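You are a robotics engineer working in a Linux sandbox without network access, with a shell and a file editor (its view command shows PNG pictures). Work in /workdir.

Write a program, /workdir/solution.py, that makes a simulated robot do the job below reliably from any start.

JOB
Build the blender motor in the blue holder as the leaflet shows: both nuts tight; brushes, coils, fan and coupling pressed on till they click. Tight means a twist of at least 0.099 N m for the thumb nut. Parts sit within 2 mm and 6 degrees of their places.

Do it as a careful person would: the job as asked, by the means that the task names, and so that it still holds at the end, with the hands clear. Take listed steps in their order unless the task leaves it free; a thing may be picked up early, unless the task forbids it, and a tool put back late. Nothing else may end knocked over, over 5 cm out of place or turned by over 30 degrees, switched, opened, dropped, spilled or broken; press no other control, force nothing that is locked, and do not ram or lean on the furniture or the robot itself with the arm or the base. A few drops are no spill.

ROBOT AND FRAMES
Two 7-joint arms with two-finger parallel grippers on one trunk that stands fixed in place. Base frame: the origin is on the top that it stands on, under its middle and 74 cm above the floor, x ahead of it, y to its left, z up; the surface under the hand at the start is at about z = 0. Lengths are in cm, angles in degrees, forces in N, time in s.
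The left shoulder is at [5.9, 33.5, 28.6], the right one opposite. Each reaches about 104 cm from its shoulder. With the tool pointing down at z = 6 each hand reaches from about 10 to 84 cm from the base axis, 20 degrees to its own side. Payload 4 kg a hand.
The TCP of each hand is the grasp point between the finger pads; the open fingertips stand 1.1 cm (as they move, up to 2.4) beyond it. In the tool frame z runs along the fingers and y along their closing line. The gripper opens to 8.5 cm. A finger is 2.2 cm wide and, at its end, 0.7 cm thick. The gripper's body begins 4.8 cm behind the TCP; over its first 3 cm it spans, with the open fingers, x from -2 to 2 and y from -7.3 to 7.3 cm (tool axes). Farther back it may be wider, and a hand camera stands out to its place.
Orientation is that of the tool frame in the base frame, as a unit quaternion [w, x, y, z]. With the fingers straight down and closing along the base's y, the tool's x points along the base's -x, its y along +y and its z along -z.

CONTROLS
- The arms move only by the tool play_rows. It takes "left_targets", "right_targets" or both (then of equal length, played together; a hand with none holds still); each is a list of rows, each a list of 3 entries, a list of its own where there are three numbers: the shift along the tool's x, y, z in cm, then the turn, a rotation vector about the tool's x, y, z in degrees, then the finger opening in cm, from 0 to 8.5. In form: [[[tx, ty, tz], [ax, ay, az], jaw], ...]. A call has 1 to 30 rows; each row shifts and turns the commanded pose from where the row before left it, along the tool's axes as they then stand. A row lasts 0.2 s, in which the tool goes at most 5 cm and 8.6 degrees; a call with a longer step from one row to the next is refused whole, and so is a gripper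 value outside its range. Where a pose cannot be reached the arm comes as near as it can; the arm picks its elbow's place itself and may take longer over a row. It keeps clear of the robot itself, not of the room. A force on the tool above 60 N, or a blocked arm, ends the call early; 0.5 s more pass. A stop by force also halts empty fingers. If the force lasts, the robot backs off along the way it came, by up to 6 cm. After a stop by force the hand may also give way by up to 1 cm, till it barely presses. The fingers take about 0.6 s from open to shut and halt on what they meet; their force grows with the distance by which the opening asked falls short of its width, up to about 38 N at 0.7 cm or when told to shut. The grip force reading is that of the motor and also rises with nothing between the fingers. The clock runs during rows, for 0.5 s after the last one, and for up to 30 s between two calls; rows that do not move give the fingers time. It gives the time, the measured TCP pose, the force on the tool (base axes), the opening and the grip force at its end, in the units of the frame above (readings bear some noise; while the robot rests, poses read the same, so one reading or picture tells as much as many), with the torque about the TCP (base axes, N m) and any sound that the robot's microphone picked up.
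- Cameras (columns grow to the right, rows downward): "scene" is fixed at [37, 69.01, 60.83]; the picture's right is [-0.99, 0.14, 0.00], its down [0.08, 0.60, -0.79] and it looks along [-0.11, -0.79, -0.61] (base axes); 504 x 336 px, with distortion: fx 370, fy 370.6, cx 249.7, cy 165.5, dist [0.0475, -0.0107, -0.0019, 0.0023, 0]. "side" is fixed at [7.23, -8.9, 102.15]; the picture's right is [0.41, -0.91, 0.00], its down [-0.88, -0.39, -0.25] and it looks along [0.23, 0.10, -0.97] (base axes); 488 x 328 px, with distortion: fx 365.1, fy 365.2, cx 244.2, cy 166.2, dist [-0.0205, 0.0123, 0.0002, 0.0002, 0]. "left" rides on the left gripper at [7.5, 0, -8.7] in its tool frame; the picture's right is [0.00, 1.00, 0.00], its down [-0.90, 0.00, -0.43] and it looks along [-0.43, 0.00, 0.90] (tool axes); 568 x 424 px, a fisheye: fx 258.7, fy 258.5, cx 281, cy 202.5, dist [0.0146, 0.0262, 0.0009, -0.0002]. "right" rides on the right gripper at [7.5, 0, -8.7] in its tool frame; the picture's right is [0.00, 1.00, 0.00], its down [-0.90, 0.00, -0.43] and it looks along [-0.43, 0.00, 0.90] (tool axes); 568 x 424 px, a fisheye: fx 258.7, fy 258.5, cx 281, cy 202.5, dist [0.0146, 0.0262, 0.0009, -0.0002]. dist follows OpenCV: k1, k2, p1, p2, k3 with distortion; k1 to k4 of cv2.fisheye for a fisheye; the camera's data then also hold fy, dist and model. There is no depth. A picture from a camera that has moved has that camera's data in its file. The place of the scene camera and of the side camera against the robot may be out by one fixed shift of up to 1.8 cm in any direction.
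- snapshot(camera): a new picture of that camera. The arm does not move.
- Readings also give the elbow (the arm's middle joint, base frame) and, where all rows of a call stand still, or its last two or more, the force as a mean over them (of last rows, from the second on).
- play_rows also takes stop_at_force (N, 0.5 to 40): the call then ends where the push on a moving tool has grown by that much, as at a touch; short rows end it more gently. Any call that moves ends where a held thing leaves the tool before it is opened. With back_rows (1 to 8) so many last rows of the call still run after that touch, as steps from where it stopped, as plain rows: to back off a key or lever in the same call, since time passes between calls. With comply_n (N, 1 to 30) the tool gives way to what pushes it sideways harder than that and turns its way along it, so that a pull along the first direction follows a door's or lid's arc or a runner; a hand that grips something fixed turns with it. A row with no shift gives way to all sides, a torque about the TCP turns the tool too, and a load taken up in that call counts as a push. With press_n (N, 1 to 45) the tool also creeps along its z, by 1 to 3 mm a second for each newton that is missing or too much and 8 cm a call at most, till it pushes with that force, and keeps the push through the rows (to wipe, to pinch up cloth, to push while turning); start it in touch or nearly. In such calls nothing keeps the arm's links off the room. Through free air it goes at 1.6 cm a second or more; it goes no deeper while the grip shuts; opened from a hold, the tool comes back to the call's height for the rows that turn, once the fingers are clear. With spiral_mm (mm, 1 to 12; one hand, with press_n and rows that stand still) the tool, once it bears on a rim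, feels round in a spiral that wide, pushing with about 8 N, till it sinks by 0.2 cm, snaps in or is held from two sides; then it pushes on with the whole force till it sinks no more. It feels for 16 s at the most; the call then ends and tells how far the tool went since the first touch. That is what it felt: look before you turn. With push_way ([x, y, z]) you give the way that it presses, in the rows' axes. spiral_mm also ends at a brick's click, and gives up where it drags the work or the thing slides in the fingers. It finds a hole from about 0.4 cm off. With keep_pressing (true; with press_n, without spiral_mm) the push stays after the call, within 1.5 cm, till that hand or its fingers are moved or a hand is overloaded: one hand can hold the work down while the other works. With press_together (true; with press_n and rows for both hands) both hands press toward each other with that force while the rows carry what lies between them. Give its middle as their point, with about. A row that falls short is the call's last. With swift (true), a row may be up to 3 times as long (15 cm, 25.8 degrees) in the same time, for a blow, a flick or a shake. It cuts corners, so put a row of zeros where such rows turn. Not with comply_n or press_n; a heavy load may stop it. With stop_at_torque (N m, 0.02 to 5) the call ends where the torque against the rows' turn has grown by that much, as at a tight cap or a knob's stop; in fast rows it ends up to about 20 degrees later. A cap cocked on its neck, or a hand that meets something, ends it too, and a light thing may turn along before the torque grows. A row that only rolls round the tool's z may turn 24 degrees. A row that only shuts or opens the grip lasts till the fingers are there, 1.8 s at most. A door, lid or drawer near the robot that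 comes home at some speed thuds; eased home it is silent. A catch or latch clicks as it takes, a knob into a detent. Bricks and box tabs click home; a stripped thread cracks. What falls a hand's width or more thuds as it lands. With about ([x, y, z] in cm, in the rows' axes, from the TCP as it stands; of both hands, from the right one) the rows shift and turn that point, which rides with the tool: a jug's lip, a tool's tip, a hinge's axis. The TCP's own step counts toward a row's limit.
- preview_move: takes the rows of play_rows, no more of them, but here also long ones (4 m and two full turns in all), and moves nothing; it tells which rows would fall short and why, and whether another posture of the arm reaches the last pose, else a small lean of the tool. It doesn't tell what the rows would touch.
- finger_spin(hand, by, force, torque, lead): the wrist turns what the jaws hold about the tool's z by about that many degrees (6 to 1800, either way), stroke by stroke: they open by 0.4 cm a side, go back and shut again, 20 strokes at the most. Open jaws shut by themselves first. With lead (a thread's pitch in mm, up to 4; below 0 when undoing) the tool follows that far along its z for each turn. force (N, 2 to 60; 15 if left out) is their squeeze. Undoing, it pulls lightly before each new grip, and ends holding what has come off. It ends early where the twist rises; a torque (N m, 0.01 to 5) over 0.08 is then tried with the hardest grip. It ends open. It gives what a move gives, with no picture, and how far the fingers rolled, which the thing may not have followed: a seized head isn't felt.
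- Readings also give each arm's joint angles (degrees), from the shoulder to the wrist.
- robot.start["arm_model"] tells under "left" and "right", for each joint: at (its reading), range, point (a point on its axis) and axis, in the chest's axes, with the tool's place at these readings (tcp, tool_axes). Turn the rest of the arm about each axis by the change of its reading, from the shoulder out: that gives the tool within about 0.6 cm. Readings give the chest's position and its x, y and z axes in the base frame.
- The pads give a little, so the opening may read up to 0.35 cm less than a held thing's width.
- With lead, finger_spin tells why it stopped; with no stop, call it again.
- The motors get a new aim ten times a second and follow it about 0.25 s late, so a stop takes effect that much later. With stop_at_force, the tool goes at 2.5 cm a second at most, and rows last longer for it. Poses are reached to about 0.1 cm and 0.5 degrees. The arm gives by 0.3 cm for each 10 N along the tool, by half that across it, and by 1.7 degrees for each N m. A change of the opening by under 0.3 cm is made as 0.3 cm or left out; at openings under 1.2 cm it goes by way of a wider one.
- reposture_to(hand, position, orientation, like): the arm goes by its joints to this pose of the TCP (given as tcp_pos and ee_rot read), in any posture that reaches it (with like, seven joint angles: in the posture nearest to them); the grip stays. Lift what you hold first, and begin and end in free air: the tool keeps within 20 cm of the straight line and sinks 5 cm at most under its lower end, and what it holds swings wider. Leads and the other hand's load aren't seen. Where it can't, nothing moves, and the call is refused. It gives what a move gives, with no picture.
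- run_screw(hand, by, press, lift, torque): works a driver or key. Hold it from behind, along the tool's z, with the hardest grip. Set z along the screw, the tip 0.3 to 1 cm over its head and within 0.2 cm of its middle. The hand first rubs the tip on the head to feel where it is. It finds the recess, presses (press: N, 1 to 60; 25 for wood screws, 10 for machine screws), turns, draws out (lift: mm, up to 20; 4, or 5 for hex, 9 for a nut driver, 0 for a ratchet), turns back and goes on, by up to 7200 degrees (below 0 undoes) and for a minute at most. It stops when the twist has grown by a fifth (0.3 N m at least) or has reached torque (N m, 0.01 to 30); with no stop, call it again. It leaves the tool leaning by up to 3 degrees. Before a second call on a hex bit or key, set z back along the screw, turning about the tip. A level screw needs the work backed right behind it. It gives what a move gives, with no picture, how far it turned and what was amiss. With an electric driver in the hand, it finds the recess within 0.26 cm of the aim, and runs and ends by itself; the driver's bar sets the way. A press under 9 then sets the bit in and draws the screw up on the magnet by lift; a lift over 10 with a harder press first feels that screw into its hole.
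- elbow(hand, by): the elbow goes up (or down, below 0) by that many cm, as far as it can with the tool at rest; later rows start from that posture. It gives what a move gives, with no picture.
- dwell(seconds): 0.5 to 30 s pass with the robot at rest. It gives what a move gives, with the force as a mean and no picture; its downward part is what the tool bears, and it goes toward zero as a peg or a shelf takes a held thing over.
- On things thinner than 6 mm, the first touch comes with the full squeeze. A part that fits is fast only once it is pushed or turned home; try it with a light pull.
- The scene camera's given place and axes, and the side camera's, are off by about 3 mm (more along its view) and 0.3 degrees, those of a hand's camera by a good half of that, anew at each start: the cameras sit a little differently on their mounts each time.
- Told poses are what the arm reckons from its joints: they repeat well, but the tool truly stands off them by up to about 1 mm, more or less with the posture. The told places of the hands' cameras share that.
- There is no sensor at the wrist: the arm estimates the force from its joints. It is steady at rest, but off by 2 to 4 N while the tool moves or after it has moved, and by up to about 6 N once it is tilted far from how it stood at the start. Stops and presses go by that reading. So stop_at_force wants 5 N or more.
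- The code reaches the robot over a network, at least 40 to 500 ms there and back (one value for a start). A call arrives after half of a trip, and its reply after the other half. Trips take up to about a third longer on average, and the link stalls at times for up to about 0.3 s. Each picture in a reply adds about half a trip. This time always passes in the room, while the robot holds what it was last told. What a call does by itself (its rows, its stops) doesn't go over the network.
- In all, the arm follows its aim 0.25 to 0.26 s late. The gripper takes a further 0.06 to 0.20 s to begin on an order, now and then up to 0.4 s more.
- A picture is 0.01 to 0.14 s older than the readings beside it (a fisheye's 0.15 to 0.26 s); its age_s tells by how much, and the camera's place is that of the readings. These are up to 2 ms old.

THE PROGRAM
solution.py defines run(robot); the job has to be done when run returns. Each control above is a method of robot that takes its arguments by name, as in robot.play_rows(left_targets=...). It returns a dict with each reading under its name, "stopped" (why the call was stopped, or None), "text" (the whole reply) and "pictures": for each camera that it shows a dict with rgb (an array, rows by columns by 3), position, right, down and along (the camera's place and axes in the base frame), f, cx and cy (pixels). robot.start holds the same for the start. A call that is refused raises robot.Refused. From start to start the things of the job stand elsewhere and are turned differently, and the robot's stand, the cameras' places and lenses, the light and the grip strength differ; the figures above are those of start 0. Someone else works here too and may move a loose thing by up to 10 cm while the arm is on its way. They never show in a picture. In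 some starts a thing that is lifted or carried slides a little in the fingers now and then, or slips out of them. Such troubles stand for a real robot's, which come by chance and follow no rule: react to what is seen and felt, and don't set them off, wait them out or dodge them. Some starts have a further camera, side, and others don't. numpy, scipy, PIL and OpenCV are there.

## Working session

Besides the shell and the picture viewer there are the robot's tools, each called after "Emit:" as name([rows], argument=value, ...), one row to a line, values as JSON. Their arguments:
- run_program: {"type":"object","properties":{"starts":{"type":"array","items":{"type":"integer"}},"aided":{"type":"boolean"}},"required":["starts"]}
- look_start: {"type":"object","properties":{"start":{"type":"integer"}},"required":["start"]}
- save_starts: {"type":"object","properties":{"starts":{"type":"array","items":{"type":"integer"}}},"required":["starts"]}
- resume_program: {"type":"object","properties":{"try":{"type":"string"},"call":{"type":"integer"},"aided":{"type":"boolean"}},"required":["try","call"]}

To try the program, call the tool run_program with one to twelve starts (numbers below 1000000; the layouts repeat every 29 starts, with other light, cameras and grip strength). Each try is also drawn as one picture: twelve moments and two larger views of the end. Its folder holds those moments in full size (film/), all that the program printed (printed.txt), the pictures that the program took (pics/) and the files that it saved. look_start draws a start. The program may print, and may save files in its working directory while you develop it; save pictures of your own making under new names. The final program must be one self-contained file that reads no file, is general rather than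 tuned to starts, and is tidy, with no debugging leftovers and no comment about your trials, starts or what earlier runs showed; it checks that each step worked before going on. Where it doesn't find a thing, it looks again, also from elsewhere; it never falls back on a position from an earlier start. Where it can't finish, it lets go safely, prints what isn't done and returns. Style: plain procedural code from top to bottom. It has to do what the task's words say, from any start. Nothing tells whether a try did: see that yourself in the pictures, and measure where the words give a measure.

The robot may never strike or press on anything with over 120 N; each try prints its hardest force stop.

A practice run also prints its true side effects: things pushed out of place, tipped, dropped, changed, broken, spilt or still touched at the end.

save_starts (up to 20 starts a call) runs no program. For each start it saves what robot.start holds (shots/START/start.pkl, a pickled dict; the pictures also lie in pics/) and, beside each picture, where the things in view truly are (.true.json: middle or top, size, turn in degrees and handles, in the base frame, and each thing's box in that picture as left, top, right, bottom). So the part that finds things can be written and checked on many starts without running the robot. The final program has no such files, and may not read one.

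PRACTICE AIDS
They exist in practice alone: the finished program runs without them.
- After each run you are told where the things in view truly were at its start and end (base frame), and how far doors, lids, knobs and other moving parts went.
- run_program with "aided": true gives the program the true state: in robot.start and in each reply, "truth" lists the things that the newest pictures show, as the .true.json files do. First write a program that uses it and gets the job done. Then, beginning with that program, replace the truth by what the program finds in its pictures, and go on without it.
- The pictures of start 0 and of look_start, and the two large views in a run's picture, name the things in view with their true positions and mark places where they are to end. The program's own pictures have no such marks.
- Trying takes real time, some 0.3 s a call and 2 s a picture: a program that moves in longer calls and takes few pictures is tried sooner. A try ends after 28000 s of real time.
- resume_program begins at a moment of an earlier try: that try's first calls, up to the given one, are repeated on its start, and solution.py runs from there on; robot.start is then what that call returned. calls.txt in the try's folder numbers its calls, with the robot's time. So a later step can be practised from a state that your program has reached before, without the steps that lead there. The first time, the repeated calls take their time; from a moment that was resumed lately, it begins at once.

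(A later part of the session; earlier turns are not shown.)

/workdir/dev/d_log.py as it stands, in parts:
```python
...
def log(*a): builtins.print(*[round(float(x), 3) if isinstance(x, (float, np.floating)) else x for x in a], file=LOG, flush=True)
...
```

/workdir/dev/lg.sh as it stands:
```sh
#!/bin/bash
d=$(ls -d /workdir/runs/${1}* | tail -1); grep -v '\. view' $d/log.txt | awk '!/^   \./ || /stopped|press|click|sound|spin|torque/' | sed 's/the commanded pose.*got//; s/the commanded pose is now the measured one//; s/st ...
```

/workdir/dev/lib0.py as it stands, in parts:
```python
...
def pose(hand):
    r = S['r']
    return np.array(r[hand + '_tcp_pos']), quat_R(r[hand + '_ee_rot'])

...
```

```bash
cd /workdir/dev; ./lg.sh 025_start11 210 | grep -v 'present?\|   ?\|calibrate\|fixture' | sed -n '20,400p' | grep -v '^fit \(bearing\|long\|short\|stator\|rotor\|plate\|bridge\) .* q 0\.[5-9]' | head -230
```

```text
fit holder [14, 15, 16] [50.07 -5.01  0.06] moved [-0.11 -0.05  0.18] [-0.   -0.    0.03] q 0.651
inspect [52.2  1.6  0.6] ('coil', array([52.35,  1.48,  0.67]), array([ 1., -0., -0.]), array([0.66, 0.65, 0.91]))
vantage [26.1  5.2  1.2] (np.float64(6.239601494215819), 'right')
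fit white tray [17, 18, 19] [24.01 -4.39  0.04] moved [-0.01 -0.2   0.05] [-0.   -0.    0.27] q 0.427
inspect [26.1  5.2  1.2] ('coil', array([26.15,  5.13,  1.49]), array([ 0.83, -0.  , -0.55]), array([0.6 , 0.53, 0.77]))
=== step bearing 0 call 69
plan bearing ('right', array([3.37, 0.  , 0.  , 0.  , 0.51, 0.9 ]), 'to', array([50., -5.,  2.]), array([-0.,  0.,  1.]))
grip bearing 23 moved [-0.01 -0.05 -0.  ] q 0.599 | wide [-0.01 -0.04  0.01] [-0.02 -0.58  0.  ] q 0.602 | true [-0.    0.02  0.08] 0
grip bearing 24 moved [ 0.01 -0.01  0.  ] q 0.747 | wide [ 0.02 -0.   -0.02] [ 0.01 -0.16 -0.  ] q 0.749 | true [0.02 0.04 0.05] 0
fit holder [24] [49.99 -5.02  0.04] moved [-0.08 -0.01 -0.03] [0.06 0.02 0.17] q 0.644
left [-0.05 -0.02  0.02] mouth 0.6
truth shaft bearing off [-0.04  0.03 -0.08] tilt 0 yaw -30.0 z [1.5, 2.3]
truth shaft bearing off [ 0.04  0.02 -0.12] tilt 0 yaw -31.0 z [1.1, 1.9]
=== step bearing 1 call 95
=== step long spacer 0 call 95
plan long spacer ('right', array([2.83, 0.  , 0.  , 0.  , 0.46, 0.9 ]), 'to', array([52., -5.,  2.]), array([-0., -0.,  1.]))
grip long spacer 30 moved [-0.01 -0.02 -0.  ] q 0.371 | wide [-0.02  0.   -0.02] [0.02 0.26 0.  ] q 0.416 | true [ 0.01 -0.01 -0.02] 0
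grip long spacer 32 moved [-0.01 -0.02 -0.  ] q 0.424 | wide [ 0.01 -0.01 -0.05] [0.  0.7 0. ] q 0.471 | true [ 0.02 -0.02 -0.02] 0
fit holder [31, 32] [49.97 -5.02  0.05] moved [-0.02 -0.01  0.01] [0.02 0.03 0.04] q 0.706
left [-0.02  0.05  0.  ] mouth 8.6
truth long spacer off [ 0.    0.06 -0.05] tilt 0 yaw -15.0 z [1.7, 3.7]
truth long spacer off [-0.03 -0.02 -0.12] tilt 0 yaw -15.0 z [1.1, 3.1]
=== step long spacer 1 call 123
=== step long spacer 0 call 123
plan long spacer ('right', array([2.83, 0.  , 0.  , 0.  , 0.46, 0.9 ]), 'to', array([48., -5.,  2.]), array([-0., -0.,  1.]))
grip long spacer 37 moved [-0.01 -0.02 -0.  ] q 0.428 | wide [ 0.06 -0.02 -0.1 ] [-0.01 -1.24 -0.  ] q 0.473 | true [-0.02  0.02  0.03] 0
grip long spacer 39 moved [ 0.    0.02 -0.  ] q 0.507 | wide [ 0.1   0.01 -0.14] [ 0.02 -1.14  0.  ] q 0.53 | true [0.08 0.03 0.01] 0
fit holder [38, 39] [50.   -5.03  0.08] moved [ 0.02 -0.01  0.03] [-0.02 -0.04  0.  ] q 0.741
left [-0.05 -0.02 -0.01] mouth 8.6
truth long spacer off [ 0.    0.07 -0.06] tilt 0 yaw 15.0 z [1.7, 3.7]
truth long spacer off [-0.08  0.03 -0.19] tilt 0 yaw 9.0 z [1.1, 3.1]
=== step long spacer 1 call 151
=== step stator 0 call 151
plan stator ('left', array([2.14, 0.  , 0.  , 0.2 , 0.8 , 0.9 ]), 'to', array([50., -5.,  2.]), array([ 0., -0.,  1.]))
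grip stator 44 moved [-0.   -0.01  0.01] q 0.797 | wide [-0.02 -0.01  0.03] [ 0.02  0.27 -0.06] q 0.802 | true [ 0.02 -0.08  0.06] 0
grip stator 46 moved [0. 0. 0.] q 0.782 | wide [-0.    0.    0.01] [-0.    0.04 -0.04] q 0.782 | true [-0.08  0.01  0.09] 0
fit holder [45, 46] [50.05 -5.01  0.02] moved [ 0.06  0.02 -0.05] [-0.12  0.03  0.  ] q 0.599
left [-0.02 -0.03  0.03] mouth 7.2
truth wound stator off [-0.03 -0.06 -0.05] tilt 0 yaw 0.0 z [2.3, 6.5]
truth wound stator off [-0.05 -0.06 -0.05] tilt 0 yaw 0.0 z [2.3, 6.5]
=== step stator 1 call 182
=== step short spacer 0 call 182
plan short spacer ('right', array([ 5.33,  0.  , 12.  ,  0.2 ,  0.62,  0.9 ]), 'to', array([52., -5.,  6.]), array([ 0., -0.,  1.]))
grip short spacer 52 moved [-0.04  0.   -0.  ] q 0.491 | wide [ 0.    0.   -0.07] [0.   1.05 0.  ] q 0.547 | true [-0.   -0.01  0.03] 0
grip short spacer 54 moved [0.02 0.03 0.  ] q 0.53 | wide [-0.07  0.02  0.13] [ 0.01 -0.01  0.  ] q 0.573 | true [0.1  0.06 0.02] 0
fit holder [53, 54] [50.01 -5.09  0.06] moved [-0.05 -0.08  0.04] [-0.08  0.03  0.08] q 0.653
left [-0.03  0.02 -0.  ] mouth 4.6
truth short spacer off [-0.04  0.04 -0.06] tilt 0 yaw 45.0 z [5.7, 6.7]
truth short spacer off [-0.07  0.   -0.08] tilt 0 yaw 45.0 z [5.7, 6.7]
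=== step short spacer 1 call 213
=== step short spacer 0 call 213
plan short spacer ('right', array([2.74, 0.  , 0.  , 0.  , 0.63, 0.9 ]), 'to', array([48., -5.,  6.]), array([ 0., -0.,  1.]))
grip short spacer 60 moved [ 0.01 -0.01  0.  ] q 0.46 | wide [ 0.   -0.01 -0.  ] [-0.01 -0.91 -0.  ] q 0.47 | true [0.04 0.   0.01] 0
grip short spacer 62 moved [0.01 0.   0.  ] q 0.519 | wide [-0.08  0.    0.13] [-0.   -0.87 -0.  ] q 0.539 | true [-0.03 -0.09  0.03] 0
fit holder [61, 62] [50.01 -5.03  0.07] moved [0.   0.06 0.01] [ 0.03 -0.07 -0.26] q 0.539
left [0.04 0.03 0.01] mouth 4.6
truth short spacer off [ 0.   -0.01  0.02] tilt 0 yaw 60.0 z [5.8, 6.8]
truth short spacer off [ 0.07  0.02 -0.09] tilt 0 yaw 58.0 z [5.7, 6.7]
=== step short spacer 1 call 244
=== step rotor 0 call 244
plan rotor ('left', array([0.38, 0.  , 0.  , 0.  , 0.97, 0.9 ]), 'to', array([50., -5.,  1.]), array([-0.,  0.,  1.]))
grip rotor 68 moved [-0.01  0.01 -0.  ] q 0.557 | wide [ 0.03  0.   -0.16] [ 0.16  0.2  -0.  ] q 0.583 | true [-0.16  0.02 -0.02] 0
grip rotor 69 moved [ 0.    0.01 -0.  ] q 0.548 | wide [-0.01 -0.    0.02] [ 0.2   3.55 -0.01] q 0.588 | true [-0.11  0.05 -0.13] 0
fit holder [69] [50.1  -5.01  0.06] moved [ 0.09  0.02 -0.01] [ 0.09 -0.15  0.02] q 0.711
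left [-0.03 -0.02  0.01] mouth 3.8
truth wound rotor off [-0.06  0.01  0.03] tilt 0 yaw -15.0 z [0.9, 13.0]
truth wound rotor off [-0.06  0.02  0.02] tilt 0 yaw -15.0 z [0.8, 12.8]
=== step rotor 1 call 272
=== step plate 0 call 272
plan plate ('left', array([0.28, 0.  , 0.  , 0.  , 1.  , 0.9 ]), 'to', array([50., -5.,  7.]), array([-0.,  0.,  1.]))
grip plate 75 moved [-0.    0.04  0.  ] q 0.716 | wide [-0.01  0.03  0.01] [-0.02  0.12 -0.  ] q 0.713 | true [-0.04  0.06  0.08] 0
grip plate 76 moved [-0. -0.  0.] q 0.765 | wide [-0.01 -0.    0.02] [-0.07  0.07 -0.02] q 0.767 | true [-0.06 -0.03  0.01] 0
fit holder [76] [50.06 -5.    0.02] moved [-0.04  0.   -0.04] [0.03 0.04 0.14] q 0.524
left [-0.01 -0.01  0.07] mouth 3.6
truth brush plate off [-0.04  0.02 -0.09] tilt 0 yaw 0.0 z [6.7, 7.2]
truth brush plate off [-0.07 -0.02 -0.05] tilt 0 yaw 0.0 z [6.7, 7.1]
=== step plate 1 call 300
=== step brush 0 call 300
plan brush ('left', array([14.7 ,  1.  , 60.  , -0.2 ,  0.29,  0.9 ]), 'to', array([ 57., -26.,   0.]), array([0., 0., 1.]))
fit brush [79] [69.78  6.62  0.63] moved [-0.02 -0.01  0.02] [ 0.37 -0.   -0.  ] q 0.776
fit brush [79, 80] [69.77  6.63  0.65] moved [-0.    0.02  0.02] [ 0.1 -0.  -0. ] q 0.734
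grip brush 81 moved [-0.02 -0.01 -0.  ] q 0.651 | wide [-0.06 -0.    0.03] [-0.   -4.59  0.  ] q 0.664 | true [-0.   -0.    0.09] 90
refused it found no way there; nothing moved
refused it found no way there; nothing moved
refused it found no way there; nothing moved
refused it found no way there; nothing moved
refused it found no way there; nothing moved
TROUBLE the left hand found no way
=== step brush 1 call 317
grip brush 83 moved [0.   0.01 0.  ] q 0.676 | wide [-0.06  0.01  0.06] [ 0.02 -3.63 -0.  ] q 0.786 | true [ 0.01 -0.02 -0.01] 90
left [ 0.03 -0.06  0.03] mouth 0.4
truth carbon brush off [-0.03  0.06  0.03] tilt 90 yaw -86.0 z [0.1, 1.3]
fit brush [84, 85] [32.24 13.04  0.58] moved [-0.    0.03 -0.09] [ 0.08  0.   -0.  ] q 0.687
truth carbon brush off [-0.03  0.03  0.02] tilt 90 yaw 174.0 z [0.0, 1.2]
plan brush ('left', array([ 13.54,   1.  , -38.  ,   0.45,   0.56,   0.9 ]), 'to', array([33., 13.,  0.]), array([0., 0., 1.]))
fit brush [86, 87] [32.25 12.97  0.59] moved [ 0.01 -0.08  0.01] [ 1.18  0.   -0.  ] q 0.707
fit brush [86, 87, 88] [32.27 12.97  0.61] moved [0.02 0.   0.01] [ 0.01  0.   -0.  ] q 0.632
grip brush 89 moved [ 0.02 -0.03  0.  ] q 0.745 | wide [-0.03 -0.01  0.1 ] [ 0.04  0.5  -0.03] q 0.733 | true [0.07 0.   0.  ] 90
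grip brush 91 moved [ 0.   -0.01  0.  ] q 0.656 | wide [-0.05 -0.    0.08] [ 0.01 -1.22 -0.01] q 0.662 | true [ 0.02 -0.    0.02] 1
left [-0.    0.02 -0.03] mouth 0.4
truth carbon brush off [-0.   -0.02  0.  ] tilt 1 yaw 0.0 z [0.0, 1.6]
fit brush [92, 93] [33.06 13.02  0.04] moved [0.06 0.   0.03] [ 0.   -0.    0.05] q 0.638
truth carbon brush off [-0.06  0.08 -0.03] tilt 0 yaw 0.0 z [0.0, 1.6]
=== step brush 2 call 364
plan brush ('right', array([1.65, 0.  , 0.  , 0.  , 0.65, 0.9 ]), 'to', array([50., -3.,  7.]), array([-0., -0.,  1.]))
fit brush [94, 95] [33.   13.02  0.02] moved [-0.06 -0.   -0.02] [-0.    0.   -0.24] q 0.584
fit brush [94, 95, 96] [32.99 13.02  0.01] moved [-0.   -0.   -0.01] [ 0.   -0.    0.27] q 0.57
grip brush 97 moved [-0.  0. -0.] q 0.663 | wide [-0.02  0.    0.01] [ 0.01 -1.16 -0.01] q 0.676 | true [ 0.06 -0.02 -0.01] 0
grip brush 98 moved [ 0.01 -0.11  0.  ] q 0.606 | wide [ 0.02  0.   -0.06] [ 0.01 -1.91 -0.02] q 0.628 | true [ 0.07 -0.08 -0.02] 1
fit holder [98] [50.   -5.04  0.05] moved [-0.06 -0.04  0.03] [ 0.    0.01 -0.05] q 0.675
left [-0.   -0.05 -0.01] mouth 1.0
   . 387 t699 play r 6 {'press_n': 10, 'push_way': [0.0, -0.0, 1.0]} [50.05 -3.15  9.67] F [-1. -1. 10.] w 1.2 35.0   
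   . 388 t701 play r 6 {'press_n': 15, 'push_way': [0.0, -0.0, 1.0]} [50.08 -3.12  9.62] F [-3. -1. 16.] w 1.2 34.9   
   . 389 t703 play r 6 {'press_n': 20, 'push_way': [0.0, -0.0, 1.0]} [50.14 -3.09  9.57] F [-4. -2. 20.] w 1.2 34.2   
   . 390 t705 play r 6 {'press_n': 25, 'push_way': [-0.0, -0.01, 1.0]} [50.14 -3.04  9.48] F [-5. -2. 25.] w 1.2 35.5   heard: snap
pressed [ 0.1   0.19 -0.33] True
truth carbon brush off [0.12 0.01 0.09] tilt 3 yaw 0.0 z [6.3, 8.1]
fit brush [99] [50.09 -3.18  6.42] moved [ 0.11  0.01 -0.23] [ 0.    0.   -0.23] q 0.625
truth carbon brush off [0.01 0.08 0.09] tilt 4 yaw -1.0 z [6.4, 8.2]
=== step brush 3 call 393
=== step brush 0 call 393
plan brush ('right', array([ 13.5 ,   1.  , -38.  ,   0.45,   0.56,   0.9 ]), 'to', array([39., 16.,  0.]), array([0., 0., 1.]))
fit brush [100, 101] [28.47 25.72  0.6 ] moved [ 0.03 -0.03 -0.01] [ 1.2 -0.   0. ] q 0.693
fit brush [100, 101, 102] [28.47 25.75  0.58] moved [ 0.    0.03 -0.02] [-0.03 -0.    0.  ] q 0.669
grip brush 103 moved [ 0.05 -0.07  0.01] q 0.725 | wide [-0.04 -0.06  0.13] [-0.01 -0.84 -0.02] q 0.735 | true [ 0.07 -0.12  0.03] 90
grip brush 105 moved [-0.02 -0.02 -0.  ] q 0.623 | wide [-0.06 -0.01  0.04] [ 0.01 -1.41 -0.01] q 0.645 | true [ 0.   -0.01  0.01] 0
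left [0.03 0.04 0.03] mouth 0.4
truth carbon brush off [-0.03 -0.04 -0.06] tilt 0 yaw -30.0 z [0.0, 1.6]
fit brush [106, 107] [39.04 16.04  0.08] moved [0.   0.   0.01] [-0.    0.   -0.37] q 0.669
truth carbon brush off [-0.04 -0.04 -0.07] tilt 0 yaw -30.0 z [0.0, 1.6]
=== step brush 1 call 424
plan brush ('right', array([1.62, 0.  , 0.  , 0.  , 0.65, 0.9 ]), 'to', array([50., -7.,  7.]), array([-0., -0.,  1.]))
fit brush [108, 109] [39.06 15.99  0.05] moved [ 0.03 -0.06 -0.03] [ 0.   -0.    1.37] q 0.567
fit brush [108, 109, 110] [39.06 15.98  0.05] moved [-0.   -0.01 -0.  ] [-0.    0.   -0.21] q 0.542
grip brush 111 moved [-0.04 -0.07 -0.  ] q 0.603 | wide [-0.04  0.01 -0.01] [ 0.03 -2.05 -0.02] q 0.605 | true [ 0.04 -0.05  0.07] 1
grip brush 112 moved [-0.04  0.1  -0.  ] q 0.449 | wide [-0.04 -0.01 -0.01] [ 0.    0.47 -0.  ] q 0.474 | true [0.02 0.05 0.05] 1
fit holder [112] [50.   -5.04  0.06] moved [-0.    0.    0.01] [ 0.04  0.05 -0.14] q 0.601
left [0.03 0.02 0.05] mouth 1.0
   . 447 t789 play r 6 {'press_n': 10, 'push_way': [-0.0, -0.0, 1.0]} [50.05 -6.85  9.65] F [-1. -1.  9.] w 1.2 35.1   
   . 448 t791 play r 6 {'press_n': 15, 'push_way': [-0.0, -0.01, 1.0]} [50.05 -6.85  9.62] F [-2. -2. 14.] w 1.2 34.7   
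   . 449 t793 play r 6 {'press_n': 20, 'push_way': [-0.01, -0.01, 1.0]} [50.07 -6.86  9.6 ] F [-3. -3. 20.] w 1.2 35.1   
   . 450 t795 play r 6 {'press_n': 25, 'push_way': [-0.0, -0.01, 1.0]} [50.08 -6.86  9.52] F [-5. -5. 25.] w 1.2 34.5   heard: snap
pressed [ 0.15 -0.03 -0.26] True
truth carbon brush off [-0.04  0.13  0.01] tilt 2 yaw 0.0 z [6.4, 8.0]
fit brush [113] [50.07 -6.86  6.51] moved [ 0.08  0.03 -0.15] [-0.   -0.    0.75] q 0.684
truth carbon brush off [0.03 0.06 0.1 ] tilt 1 yaw 0.0 z [6.6, 8.2]
=== step brush 2 call 453
=== step bridge 0 call 453
plan bridge ('right', array([0.42, 0.  , 0.  , 0.  , 1.  , 0.9 ]), 'to', array([50., -5.,  7.]), array([-0., -0.,  1.]))
fit bridge [114, 115] [19.04  0.83  0.42] moved [0.08 0.01 0.  ] [-0.   -0.   -0.44] q 0.494
grip bridge 117 moved [-0.01 -0.01 -0.01] q 0.572 | wide [-0.06 -0.01  0.05] [ 0.02 -0.96  0.01] q 0.584 | true [-0.02  0.04  0.01] 0
grip bridge 118 moved [0.   0.01 0.  ] q 0.653 | wide [-0.08  0.01  0.11] [-0.07 -0.96 -0.01] q 0.688 | true [0.05 0.04 0.05] 0
fit holder [118] [49.95 -4.97  0.06] moved [-0.04  0.07  0.  ] [-0.07  0.04  0.06] q 0.55
left [ 0.04 -0.01 -0.03] mouth 3.2
truth bridge bracket off [ 0.01 -0.02  0.02] tilt 0 yaw 0.0 z [7.1, 9.4]
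truth bridge bracket off [ 0.04 -0.03 -0.08] tilt 0 yaw 0.0 z [7.1, 9.4]
=== step bridge 1 call 481
=== step bearing 0 call 481
plan bearing ('right', array([2.77, 0.  , 0.  , 0.  , 0.66, 0.9 ]), 'to', array([50., -5., 10.]), array([0., 0., 1.]))
grip bearing 124 moved [-0.01  0.02 -0.  ] q 0.672 | wide [-0.01  0.02  0.  ] [0.01 0.03 0.  ] q 0.672 | true [-0.09  0.08  0.19] 0
grip bearing 126 moved [ 0.01 -0.   -0.  ] q 0.718 | wide [ 0.01 -0.   -0.02] [-0.   -0.55 -0.  ] q 0.717 | true [0.04 0.04 0.14] 0
fit holder [125, 126] [49.99 -5.    0.08] moved [ 0.03 -0.03  0.01] [ 0.05  0.15 -0.01] q 0.672
left [ 0.02 -0.01  0.03] mouth 3.8
truth shaft bearing off [-0.03  0.02 -0.13] tilt 0 yaw -15.0 z [9.4, 10.2]
truth shaft bearing off [ 0.02 -0.01 -0.09] tilt 3 yaw -15.0 z [9.1, 10.1]
=== step bearing 1 call 512
plan bearing ('right', array([4.  , 0.  , 0.  , 0.  , 0.51, 0.9 ]), 'to', array([50., -5., 10.]), array([ 0., -0.,  1.]))
grip bearing 132 moved [0.01 0.01 0.  ] q 0.678 | wide [ 0.02  0.01 -0.  ] [-0.04  0.56  0.  ] q 0.679 | true [0.03 0.05 0.16] 4
grip bearing 134 moved [-0.  0. -0.] q 0.675 | wide [ 0.01  0.   -0.02] [-0.04  0.53  0.  ] q 0.68 | true [0.02 0.04 0.11] 4
fit holder [133, 134] [49.99 -5.    0.07] moved [ 0.01  0.   -0.01] [-0.04  0.02  0.04] q 0.649
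   . 537 t919 play r 10 {'stop_at_force': 5} [50.04 -5.   12.79] F [-0.  2. -1.] w 2.21 34.9   10 : TOUCH; 
left [0.06 0.02 0.58] mouth 3.8
grip bearing 136 moved [ 0. -0. -0.] q 0.685 | wide [ 0.02 -0.   -0.02] [-0.05  0.55  0.  ] q 0.684 | true [0.02 0.02 0.13] 3
fit holder [135, 136] [49.99 -5.03  0.05] moved [-0.01 -0.03 -0.02] [ 0.04  0.08 -0.01] q 0.661
   . 545 t929 play r 10 {'stop_at_force': 5} [50.08 -4.98 12.5 ] F [ 0.  2. -1.] w 2.21 34.7   10 : TOUCH; 
left [0.09 0.08 0.31] mouth 3.8
   . 546 t931 play r 6 {'press_n': 8, 'push_way': [0.0, -0.0, 1.0], 'spiral_mm': 3} [50.04 -5.   11.79] F [-1.  2. -0.] w 2.21 34.6   6 : it sank and bears again, or is held from two sides;  the right tool went
left [-0.03 -0.01  0.03] mouth 3.8
truth shaft bearing off [ 0.05 -0.02 -0.11] tilt 2 yaw -16.0 z [9.4, 10.3]
truth shaft bearing off [ 0.07  0.02 -0.01] tilt 3 yaw -16.0 z [9.1, 10.1]
=== step bearing 2 call 553
plan bearing ('right', array([5.22, 0.  , 0.  , 0.  , 0.36, 0.9 ]), 'to', array([50., -5.,  9.]), array([ 0., -0.,  1.]))
grip bearing 142 moved [-0.01  0.01 -0.  ] q 0.665 | wide [ 0.04  0.01 -0.07] [-0.03 -1.16  0.  ] q 0.691 | true [0.02 0.01 0.08] 4
grip bearing 144 moved [ 0. -0. -0.] q 0.665 | wide [ 0.04  0.   -0.06] [-0.04 -1.05 -0.  ] q 0.68 | true [ 0.02 -0.01  0.04] 4
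fit holder [143, 144] [49.98 -5.    0.04] moved [-0.    0.03 -0.01] [-0.03  0.02  0.09] q 0.673
left [-0.02 -0.02 -0.02] mouth 3.8
truth shaft bearing off [-0.01  0.02 -0.05] tilt 4 yaw -16.0 z [9.3, 10.3]
truth shaft bearing off [ 0.05  0.02 -0.08] tilt 0 yaw -20.0 z [9.0, 9.8]
=== step bearing 3 call 584
=== step nut 0 call 584
plan nut ('right', array([0.49, 0.  , 0.  , 0.  , 0.95, 0.9 ]), 'to', array([52., -5., 10.]), array([ 0., -0.,  1.]))
fit nut [147, 148] [65.75 -1.75  0.43] moved [-0.28 -0.11  0.05] [-0.   -0.   -0.08] q 0.696
fit nut [147, 148, 149] [65.75 -1.76  0.43] moved [ 0.   -0.    0.01] [-0. -0. -0.] q 0.613
grip nut 150 moved [-0.02  0.01 -0.  ] q 0.634 | wide [ 0.01  0.01 -0.04] [0.  1.2 0. ] q 0.652 | true [ 0.08 -0.03 -0.02] 0
grip nut 152 moved [-0.  0.  0.] q 0.55 | wide [-0.08  0.01  0.11] [-0.01 -0.58 -0.  ] q 0.567 | true [-0.03  0.02  0.05] 0
fit holder [151, 152] [49.99 -5.    0.01] moved [ 0.01 -0.   -0.03] [-0.04  0.03 -0.12] q 0.536
left [-0.   -0.02 -0.01] mouth 0.8
truth thumb nut off [0.01 0.01 0.01] tilt 0 yaw -30.0 z [9.5, 10.9]
fit nut [153, 154] [52.24 -4.95  9.46] moved [-0.05  0.06 -0.03] [-0.    0.   -0.11] q 0.663
truth thumb nut off [ 0.05 -0.04  0.04] tilt 0 yaw -30.0 z [9.5, 10.9]
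=== step nut 1 call 615
fit nut [155, 156] [52.23 -4.97  9.43] moved [-0.01 -0.01 -0.03] [ 0. -0. -0.] q 0.624
twists [ 0.03  0.15  0.12  0.09  0.08  0.1   0.09  0.03  0.13  0.1   0.06  0.18  0.09  0.02  0.03  0.06  0.06  0.18  0.    0.12  0.02  0.    0.26  0.02  0.1   0.1   0.21  0.19  0.16  0.16  0.02 -0.06  0.04
  0.05  0.03  0.12  0.21  0.06  0.06  0.01  0.13  0.    0.26  0.06  0.13  0.12  0.2   0.12  0.11  0.17]
fit nut [157, 158] [52.24 -5.05  8.98] moved [ 0.   -0.08 -0.03] [-0.    0.   -0.12] q 0.649
truth thumb nut off [ 0.06 -0.05  0.02] tilt 0 yaw -95.0 z [9.0, 10.4]
=== step nut 2 call 832
=== step nut 0 call 832
plan nut ('right', array([ 2.91,  0.  , 12.  ,  0.45,  0.95,  0.9 ]), 'to', array([48., -5., 10.]), array([ 0., -0.,  1.]))
fit nut [159, 160] [71.98 -3.55  0.41] moved [-0.31 -0.11  0.04] [-0.   -0.   -0.22] q 0.732
fit nut [159, 160, 161] [71.97 -3.55  0.41] moved [-0.01  0.    0.  ] [-0.   -0.   -0.14] q 0.665
grip nut 162 moved [-0.01  0.02 -0.  ] q 0.668 | wide [ 0.03  0.01 -0.04] [0.01 1.97 0.  ] q 0.695 | true [ 0.1  -0.03 -0.  ] 1
grip nut 164 moved [ 0.  0. -0.] q 0.523 | wide [ 0.03 -0.   -0.02] [-0.01  2.   -0.  ] q 0.552 | true [0.07 0.02 0.03] 1
fit holder [163, 164] [49.97 -5.02  0.08] moved [-0.02 -0.02  0.07] [-0.11 -0.02 -0.  ] q 0.729
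left [-0.03 -0.03 -0.12] mouth 0.8
truth thumb nut off [0.07 0.03 0.03] tilt 0 yaw -30.0 z [9.5, 10.9]
fit nut [165, 166] [47.73 -5.04  9.57] moved [ 0.   -0.    0.11] [-0.   -0.   -0.19] q 0.669
truth thumb nut off [-0.04  0.04 -0.07] tilt 0 yaw -30.0 z [9.5, 10.9]
=== step nut 1 call 863
fit nut [167, 168] [47.7  -5.01  9.44] moved [-0.03  0.03 -0.13] [ 0.  0. -0.] q 0.626
twists [ 0.25  0.15  0.   -0.02  0.21  0.17  0.21  0.3   0.18  0.28  0.14  0.14  0.26  0.13  0.16  0.12  0.16  0.18  0.19  0.11  0.18  0.29  0.21  0.17  0.08 -0.01  0.24 -0.01  0.15  0.19  0.13  0.2   0.12
  0.05]
fit nut [169, 170] [47.72 -4.97  9.  ] moved [ 0.02  0.04 -0.08] [-0.   -0.   -0.04] q 0.649
truth thumb nut off [-0.02 -0.04  0.  ] tilt 0 yaw -89.0 z [9.0, 10.4]
=== step nut 2 call 1016
=== step coil 0 call 1016
plan coil None
plan coil ('left', array([ 1.4 ,  1.  , 90.  ,  0.2 ,  0.99,  0.9 ]), 'to', array([66., 11.,  1.]), array([1., 0., 0.]))
fit coil [171, 172] [53.43  1.47  0.63] moved [ 0.02 -0.   -0.04] [ 0.06  0.   -0.  ] q 0.67
fit coil [171, 172, 173] [53.42  1.47  0.64] moved [-0.01 -0.    0.01] [-0.01 -0.   -0.  ] q 0.588
```

```bash
cd /workdir/dev; cat > lg.sh <<'EOF'
#!/bin/bash
# lg.sh run width from-pattern lines
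d=$(ls -d /workdir/runs/${1}* | tail -1); grep -v '\. view' $d/log.txt | sed -n "/${3:-.}/,\$p" | awk '!/^   \./ || /TOUCH|stopped|spiral|heard/' | grep -v 'present?\|   ?\|calibrate' | sed 's/the commanded pose.*got//; s/the commanded pose is now the measured one//; s/stopped in row//; s/(\(left\|right\) hand)//; s/the force on the tool changed by as much as was asked/TOUCH/; s/array(//g; s/np.float64//; s/.push_way.: \[[^]]*\]//; s/  */ /g; s/\[ /[/g; s/ \]/]/g; s/-0\. /0 /g; s/0\. /0 /g' | head -${4:-60} | cut -c1-${2:-200}
EOF
./lg.sh 025_start11 170 'call 1016' 62; echo; grep -B6 -A3 -m1 'refused' ../runs/025_start11/log.txt | cut -c1-200; echo;  grep -n 'TROUBLE\|^plan\|===' ../runs/025_start1/log.txt | cut -c1-130 | sed -n '30,100p'
```

```text
=== step nut 2 call 1016
=== step coil 0 call 1016
plan coil None
plan coil ('left', [1.4 , 1. , 90 , 0.2 , 0.99, 0.9]), 'to', [66., 11., 1.]), [1., 0., 0.]))
fit coil [171, 172] [53.43 1.47 0.63] moved [0.02 0 -0.04] [0.06 0 -0.] q 0.67
fit coil [171, 172, 173] [53.42 1.47 0.64] moved [-0.01 0 0.01] [-0.01 0 -0.] q 0.588
grip coil 174 moved [-0.05 -0.03 -0.] q 0.454 | wide [-0.07 -0.02 0.] [-0.02 0.16 -0.] q 0.455 | true [-0.06 0.11 -0.03] 90
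grip coil 176 moved [-0.01 -0.01 0.] q 0.485 | wide [-0.11 -0.01 0.14] [-0.01 -0.17 -0.] q 0.524 | true [0.01 0.01 0.01] 90
left [-0.02 0.02 -0.01] mouth 0.4
truth choke coil off [0.02 -0.12 -0.04] tilt 90 yaw 1.0 z [-0.1, 1.4]
fit coil [177, 178] [65.99 11.04 0.58] moved [0.01 -0.04 -0.06] [-0.68 0 0.] q 0.635
truth choke coil off [0.02 -0.09 0.02] tilt 90 yaw -1.0 z [-0.2, 1.3]
=== step coil 1 call 1047
plan coil ('right', [12.06, 0 , 60 , -0.2 , 0.53, 0.9]), 'to', [48., -17., -0.]), [0., 0., 1.]))
fit coil [179, 180] [66. 11.03 0.63] moved [0.01 -0.01 0.05] [0.28 0 -0.] q 0.635
fit coil [179, 180, 181] [66.01 11.02 0.63] moved [0.01 -0.01 0.01] [-0.19 0 0.] q 0.594
grip coil 182 moved [-0.02 0.02 -0.] q 0.243 | wide [0 0 -0.18] [0 -2.58 -0.] q 0.284 | true [0.06 0.05 -0.02] 90
grip coil 184 moved [-0.09 0.03 -0.01] q 0.363 | wide [-0.42 0.01 -0.29] [0.01 2.37 0.] q 0.375 | true [0.05 0.02 -0.01] 1
left [0.02 -0.03 0.01] mouth 0.4
truth choke coil off [-0.02 0.03 0.02] tilt 1 yaw -74.0 z [0.1, 2.2]
fit coil [185, 186] [48.07 -17.06 0.03] moved [0.05 -0.03 0.01] [0 0 0.11] q 0.701
truth choke coil off [-0.07 0.06 -0.08] tilt 0 yaw -74.0 z [0.0, 2.1]
=== step coil 2 call 1077
plan coil ('right', [1.31, 0 , 0 , 0.45, 0.82, 0.9]), 'to', [50., -3., 9.]), [0., -0., 1.]))
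fit coil [187, 188] [48. -17.02 0.] moved [-0.07 0.05 -0.02] [0 0 -0.17] q 0.697
fit coil [187, 188, 189] [47.98 -17.01 -0.02] moved [-0.02 0.01 -0.02] [0 0 -0.17] q 0.658
grip coil 190 moved [-0.02 -0.01 0.] q 0.44 | wide [-0.08 -0.01 0.07] [0 -0.52 0.] q 0.474 | true [0.04 -0.03 -0.03] 0
grip coil 192 moved [-0.01 -0.02 0.] q 0.47 | wide [-0.08 0 0.06] [0 -1.84 -0.] q 0.529 | true [0.05 0.02 -0.1] 0
fit holder [191, 192] [50.02 -5.01 0.04] moved [0.05 0.02 -0.04] [0.01 -0.01 -0.04] q 0.59
left [0 0.03 0.15] mouth 0.8
grip coil 194 moved [-0.01 -0.01 0.] q 0.467 | wide [-0.05 0 0.05] [0 -1.16 0.] q 0.511 | true [0.03 0.02 0.06] 0
fit holder [193, 194] [50.03 -5.13 0.06] moved [0.01 -0.12 0.02] [-0.01 0 0.2] q 0.578
left [-0.01 -0.03 0.06] mouth 0.8
 . 1113 t1822 play r 6 {'press_n': 20, } [50.21 -2.22 11.38] F [-3. 0 20.] w 1.15 34.6 heard: snap
pressed [0.13 0.23 -0.23] True
truth choke coil off [0.01 0.12 0.11] tilt 2 yaw -14.0 z [8.5, 10.6]
fit coil [195, 196] [50.1 -2.86 8.56] moved [0.04 0.1 -0.] [0 0 0.02] q 0.638
truth choke coil off [-0.01 0.06 -0.11] tilt 0 yaw -14.0 z [8.5, 10.6]
=== step coil 3 call 1119
=== step coil 0 call 1119
plan coil None
plan coil ('left', [4.39, 0 , 90 , 0.2 , 0.86, 0.9]), 'to', [39., -1., 1.]), [1., 0., 0.]))
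fit coil [197, 198] [26.06 6. 1.98] moved [-0.05 0 -0.09] [2.05 3.09 0.03] q 0.627
fit coil [197, 198, 199] [26.06 6.01 1.97] moved [-0.01 0.01 -0.01] [0.29 0.72 -0.01] q 0.603
grip coil 200 moved [0 -0.02 0.] q 0.479 | wide [-0.05 -0.01 0.09] [0 1.35 -0.01] q 0.497 | true [-0.02 0.01 0.01] 120
grip coil 202 moved [0 0 0.] q 0.474 | wide [-0.04 0 0.06] [0 0.29 0.] q 0.491 | true [0.04 0.02 -0.02] 90
left [-0.02 0.05 0.01] mouth 0.4
truth choke coil off [-0.08 -0.05 -0.05] tilt 90 yaw -180.0 z [-0.2, 1.3]
fit coil [203, 204] [39.03 -0.93 0.56] moved [0.05 -0.03 -0.09] [-0.76 0 -0.] q 0.732
truth choke coil off [-0.12 -0.02 0.04] tilt 90 yaw 180.0 z [-0.2, 1.3]
=== step coil 1 call 1150
plan coil ('left', [12.19, 0 , 60 , -0.2 , 0.53, 0.9]), 'to', [45., -17., -0.]), [0., 0., 1.]))
fit coil [205, 206] [38.98 -0.92 0.56] moved [-0.05 0 -0.] [0.27 0 0.] q 0.734
fit coil [205, 206, 207] [38.98 -0.93 0.57] moved [0 -0.01 0.02] [0.1 0 0.] q 0.738
grip coil 208 moved [-0.02 -0.01 -0.] q 0.666 | wide [-0.08 -0.01 0.08] [-0.01 -0.01 -0.01] q 0.631 | true [0 -0.01 0.03] 90
grip coil 210 moved [-0.01 -0.01 0.] q 0.424 | wide [0 0 -0.15] [0 -4.53 0.] q 0.532 | true [0.05 0.05 -0.14] 0
left [-0.02 0.04 -0.04] mouth 0.4
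truth choke coil off [0.02 -0.04 0.07] tilt 0 yaw -135.0 z [0.1, 2.2]
fit coil [211, 212] [44.98 -16.94 -0.08] moved [0 0.02 -0.05] [0 0 0.02] q 0.695
truth choke coil off [0.02 -0.05 0.02] tilt 0 yaw -135.0 z [0.0, 2.1]
=== step coil 2 call 1179
plan coil ('right', [1.31, 0 , 0 , -0.45, 0.82, 0.9]), 'to', [50., -7., 9.]), [0., -0., 1.]))

fit brush [79, 80] [69.77  6.63  0.65] moved [-0.    0.02  0.02] [ 0.1 -0.  -0. ] q 0.734
   . 310 t574 play l 2  [69.99  8.78  2.89] F [1. 2. 1.] w 1.73 35.0   
   . 311 t576 play l 3  [69.95  8.81  4.41] F [-1.  2.  2.] w 1.73 34.9   
   . view 81 left
grip brush 81 moved [-0.02 -0.01 -0.  ] q 0.651 | wide [-0.06 -0.    0.03] [-0.   -4.59  0.  ] q 0.664 | true [-0.   -0.    0.09] 90
   . 313 t578 play l 5  [69.93  8.78 20.05] F [-0.  3.  2.] w 1.73 35.0   
refused it found no way there; nothing moved
   . 314 t579 play l 4  [69.95  8.83 28.06] F [1. 2. 2.] w 1.73 35.0   
refused it found no way there; nothing moved
   . 315 t581 play l 4  [66.    9.33 36.07] F [-1.  1.  0.] w 1.73 34.8   

631:=== step brush 1 call 364
654:plan brush ('right', array([13.46,  1.  , 60.  ,  0.  ,  0.43,  0.9 ]), 'to', array([39., 16.,  0.]), array([0., 0., 1.]))
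675:TROUBLE the right hand found no way
676:=== step brush 2 call 394
701:plan brush ('right', array([13.26,  1.  , 60.  ,  0.  ,  0.43,  0.9 ]), 'to', array([51., 19.,  0.]), array([0., 0., 1.]))
729:TROUBLE the right hand found no way
730:=== step brush 3 call 427
755:plan brush ('right', array([13.16,  1.  , 60.  ,  0.  ,  0.43,  0.9 ]), 'to', array([51., 19.,  0.]), array([0., 0., 1.]))
783:TROUBLE the right hand found no way
784:=== step brush 4 call 460
808:plan brush ('right', array([ 14.04,   1.  , -45.  ,   0.45,   0.42,   0.9 ]), 'to', array([33., -8.,  0.]), array([0., 0., 1.]
854:=== step brush 5 call 504
855:plan brush ('left', array([1.69, 0.  , 0.  , 0.  , 0.65, 0.9 ]), 'to', array([50.,  7.,  7.]), array([-0.,  0.,  1.]))
910:=== step brush 6 call 539
967:plan brush None
968:plan brush ('right', array([  5.52,   1.  , -90.  ,   0.75,   0.55,   0.9 ]), 'to', array([43., -2.,  1.]), array([-1.,  0.,  
1010:=== step brush 7 call 601
1011:plan brush ('left', array([12.92,  1.  , 52.  , -0.2 ,  0.59,  0.9 ]), 'to', array([51., 19.,  0.]), array([0., 0., 1.]))
1052:=== step brush 8 call 631
1053:plan brush ('left', array([1.58, 0.  , 0.  , 0.  , 0.65, 0.9 ]), 'to', array([50.,  7.,  7.]), array([-0.,  0.,  1.]))
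1104:=== step brush 9 call 666
1105:=== step brush 0 call 666
1106:plan brush ('right', array([12.3 ,  1.  , 52.  , -0.2 ,  0.59,  0.9 ]), 'to', array([39., 16.,  0.]), array([0., 0., 1.]))
1150:=== step brush 1 call 698
1151:plan brush ('left', array([1.72, 0.  , 0.  , 0.  , 0.65, 0.9 ]), 'to', array([50.,  3.,  7.]), array([-0.,  0.,  1.]))
1194:=== step brush 2 call 726
1195:=== step bridge 0 call 726
1196:plan bridge ('left', array([ 3.83,  0.  , 22.  ,  0.  ,  1.  ,  0.9 ]), 'to', array([50.,  5.,  7.]), array([ 0., -0.,  1.]))
1236:=== step bridge 1 call 754
1237:=== step bearing 0 call 754
1238:plan bearing ('right', array([2.95, 0.  , 0.  , 0.  , 0.66, 0.9 ]), 'to', array([50.,  5.,  9.]), array([ 0., -0.,  1.]))
1295:=== step bearing 1 call 795
1296:=== step nut 0 call 795
1297:plan nut ('left', array([0.57, 0.  , 0.  , 0.  , 0.95, 0.9 ]), 'to', array([52.,  5.,  9.]), array([ 0., -0.,  1.]))
1343:=== step nut 1 call 827
1490:=== step nut 2 call 968
1491:=== step nut 0 call 968
1492:plan nut ('left', array([0.65, 0.  , 0.  , 0.  , 0.95, 0.9 ]), 'to', array([48.,  5., 10.]), array([ 0., -0.,  1.]))
1535:=== step nut 1 call 999
1840:=== step nut 2 call 1296
1987:=== step nut 3 call 1437
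1988:=== step coil 0 call 1437
1989:plan coil ('left', array([11.99,  0.  , 60.  , -0.2 ,  0.53,  0.9 ]), 'to', array([60., 16., -0.]), array([0., 0., 1.]))
2016:TROUBLE the left hand found no way
2017:=== step coil 1 call 1455
2042:plan coil ('left', array([11.94,  0.  , 60.  , -0.2 ,  0.53,  0.9 ]), 'to', array([45., 19., -0.]), array([0., 0., 1.]))
2080:=== step coil 2 call 1500
2081:plan coil ('left', array([ 1.5 ,  0.  ,  0.  , -0.2 ,  0.75,  0.9 ]), 'to', array([50.,  7.,  8.]), array([0., 0., 1.]))
2126:=== step coil 3 call 1534
2127:=== step coil 0 call 1534
2128:plan coil None
2129:plan coil ('right', array([ 1.58,  1.  , 90.  ,  0.45,  0.99,  0.9 ]), 'to', array([59., -1.,  1.]), array([1., 0., 0.]))
2170:=== step coil 1 call 1565
2171:plan coil ('right', array([12.84,  0.  , 52.  , -0.2 ,  0.38,  0.9 ]), 'to', array([69., -8., -0.]), array([0., 0., 1.]))
2193:TROUBLE the right hand found no way
2194:=== step coil 2 call 1581
2216:plan coil ('right', array([10.79,  0.  , 60.  , -0.2 ,  0.67,  0.9 ]), 'to', array([39., 16., -0.]), array([0., 0., 1.]))
2235:TROUBLE the right hand found no way
2236:=== step coil 3 call 1611
2258:plan coil ('right', array([11.91,  0.  , 60.  , -0.2 ,  0.53,  0.9 ]), 'to', array([39., 16., -0.]), array([0., 0., 1.]))
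2277:TROUBLE the right hand found no way
2278:=== step coil 4 call 1641
2300:plan coil ('right', array([11.58,  0.  , 60.  ,  0.  ,  0.54,  0.9 ]), 'to', array([39., 16., -0.]), array([0., 0., 1.]))
2319:TROUBLE the right hand found no way
2320:=== step coil 5 call 1671
2342:plan coil ('right', array([11.81,  0.  , 60.  , -0.2 ,  0.53,  0.9 ]), 'to', array([39., 16., -0.]), array([0., 0., 1.]))
2361:TROUBLE the right hand found no way
2362:=== step coil 6 call 1701
2384:plan coil ('right', array([10.65,  0.  , 60.  , -0.2 ,  0.67,  0.9 ]), 'to', array([39., 16., -0.]), array([0., 0., 1.]))
2403:TROUBLE the right hand found no way
2404:=== step coil 7 call 1731
```

```bash
cd /workdir/dev; ./lg.sh 025_start11 170 'call 1179' 42; echo; ./lg.sh 025_start1/ 170 'call 504' 40; ./lg.sh 025_start1/ 370 'call 827' 100 | grep -A3 twists; grep 'present' ../runs/025_start1*/log.txt | awk '{print $NF, $3,$4}' | sort -n | head -20
```

```text
=== step coil 2 call 1179
plan coil ('right', [1.31, 0 , 0 , -0.45, 0.82, 0.9]), 'to', [50., -7., 9.]), [0., -0., 1.]))
fit coil [213, 214] [44.95 -17.06 -0.01] moved [-0.03 -0.12 0.07] [0 0 0.02] q 0.672
fit coil [213, 214, 215] [44.94 -17.07 0.01] moved [-0.01 0 0.02] [0 0 -0.08] q 0.634
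grip coil 216 moved [-0.02 0.02 0.] q 0.523 | wide [-0.12 0.01 0.13] [0.01 -0.89 -0.] q 0.561 | true [0.02 0.01 -0.02] 1
grip coil 218 moved [0 -0.02 0.] q 0.474 | wide [-0.07 -0.01 0.1] [0 -0.45 0.] q 0.498 | true [0.04 -0.04 0.03] 1
fit holder [217, 218] [50.02 -5.02 0.07] moved [-0.02 0.11 0.01] [-0.02 -0.02 0.02] q 0.763
left [0.05 0.02 0.13] mouth 0.8
pressed [0.05 0.06 -0.29] False
truth choke coil off [-0.02 -0.01 0.66] tilt 1 yaw -75.0 z [8.9, 11.0]
fit coil [219, 220] [50.17 -7.08 8.1] moved [0.05 0 -0.19] [0 0 0.02] q 0.434
truth choke coil off [-0.27 -0.41 0.55] tilt 23 yaw -78.0 z [8.5, 11.0]
=== step coil 3 call 1215
fit coil [221, 222] [50.3 -6.9 8.08] moved [0.13 0.18 -0.02] [0 0 -0.] q 0.357
forget coil [50.17 -7.09 9.15]
TROUBLE the coil is not where it was
=== step coil 4 call 1224
vantage [50.17 -7.09 9.15] ((6.051733459518402), 'right')
fit holder [223, 224, 225] [49.98 -5.09 0.09] moved [-0.04 -0.08 0.02] [0 0 -0.09] q 0.633
fit coil [223, 224, 225] [50.23 -7.29 8.05] moved [0.07 -0.21 -0.04] [0 0 -0.07] q 0.333
inspect [50.17 -7.09 9.15] ('coil', [49.93, -7.5 , 9.78]), [0.4 , 0 , 0.92]), [0.32, 0.62, 0.68]))
plan coil ('right', [2.94, 0 , -22. , 0 , 0.88, 0.9]), 'to', [54., -26., -0.]), [0., 0., 1.]))
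fit coil [226, 227] [50.01 -7.12 8.76] moved [0 -0.04 -0.05] [-0.56 0.28 -0.08] q 0.685
fit coil [226, 227, 228] [50.01 -7.11 8.75] moved [0 0.01 -0.01] [0.06 -0.54 -0.01] q 0.662
grip coil 229 moved [-0.01 0 -0.] q 0.525 | wide [-0.04 -0.01 0.03] [0.02 -0.91 -0.01] q 0.533 | true [0.02 -0.05 0.02] 23
grip coil 231 moved [0 -0.03 0.] q 0.33 | wide [-0.04 -0.02 0.05] [0.01 -1.77 -0.] q 0.338 | true [0 -0.05 0.02] 0
left [0.01 0.01 -0.] mouth 0.4
truth choke coil off [0.08 0.09 -0.06] tilt 0 yaw -160.0 z [0.0, 2.1]
fit coil [232, 233] [54.02 -25.94 0.02] moved [0.01 0.05 0.02] [0 0 0.04] q 0.724
truth choke coil off [0.07 0.04 -0.08] tilt 0 yaw -160.0 z [0.0, 2.1]
=== step coil 5 call 1262
plan coil ('right', [1.29, 0 , 0 , -0.45, 0.82, 0.9]), 'to', [50., -7., 9.]), [0., -0., 1.]))
fit coil [234, 235] [54.04 -25.96 -0.01] moved [0.02 -0.02 -0.03] [0 0 0.12] q 0.673
fit coil [234, 235, 236] [54.04 -25.97 -0.] moved [0 -0.01 0.01] [0 0 -0.03] q 0.639
grip coil 237 moved [-0.04 0.02 -0.] q 0.467 | wide [-0.11 0.01 0.12] [0.01 0.54 -0.] q 0.471 | true [0.04 -0.01 0.] 1
grip coil 239 moved [0.14 -0.09 0.01] q 0.379 | wide [-0.08 -0.01 0.11] [-0.01 -0.83 0.] q 0.397 | true [0.07 -0.03 -0.06] 0
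fit holder [238, 239] [50.03 -5.04 0.05] moved [0.05 0.05 -0.03] [-0.03 0 0.02] q 0.784
left [0 0.02 0.1] mouth 0.8
pressed [0.14 0.06 -0.17] False
truth choke coil off [-0.1 0 0.55] tilt 1 yaw -84.0 z [8.9, 11.0]
fit coil [240, 241] [50.04 -7.28 8.21] moved [-0.17 -0.18 -0.18] [0 0 -0.04] q 0.438
truth choke coil off [-0.03 -0.12 0.43] tilt 20 yaw -84.0 z [8.5, 11.0]

0.492 bearing [
0.507 nut [30.56
0.511 coil [26.15
0.512 coil [26.15
0.514 fan [29.07
0.515 coil [52.35
0.522 coil [52.35
0.548 coil [52.35
0.552 fan [29.07
0.556 coil [52.35
0.559 coil [52.35
0.56 coil [52.35
0.563 coil [52.35
0.568 rotor [49.48
0.57 fan [29.07
0.571 coil [52.35
0.574 coil [52.35
0.575 coil [52.35
0.577 rotor [49.48
0.578 coil [52.35grep: /workdir/runs/025_start1/world999.pkl/log.txt: Not a directory
grep: /workdir/runs/025_start1/world999.pkl/log.txt: Not a directory
```

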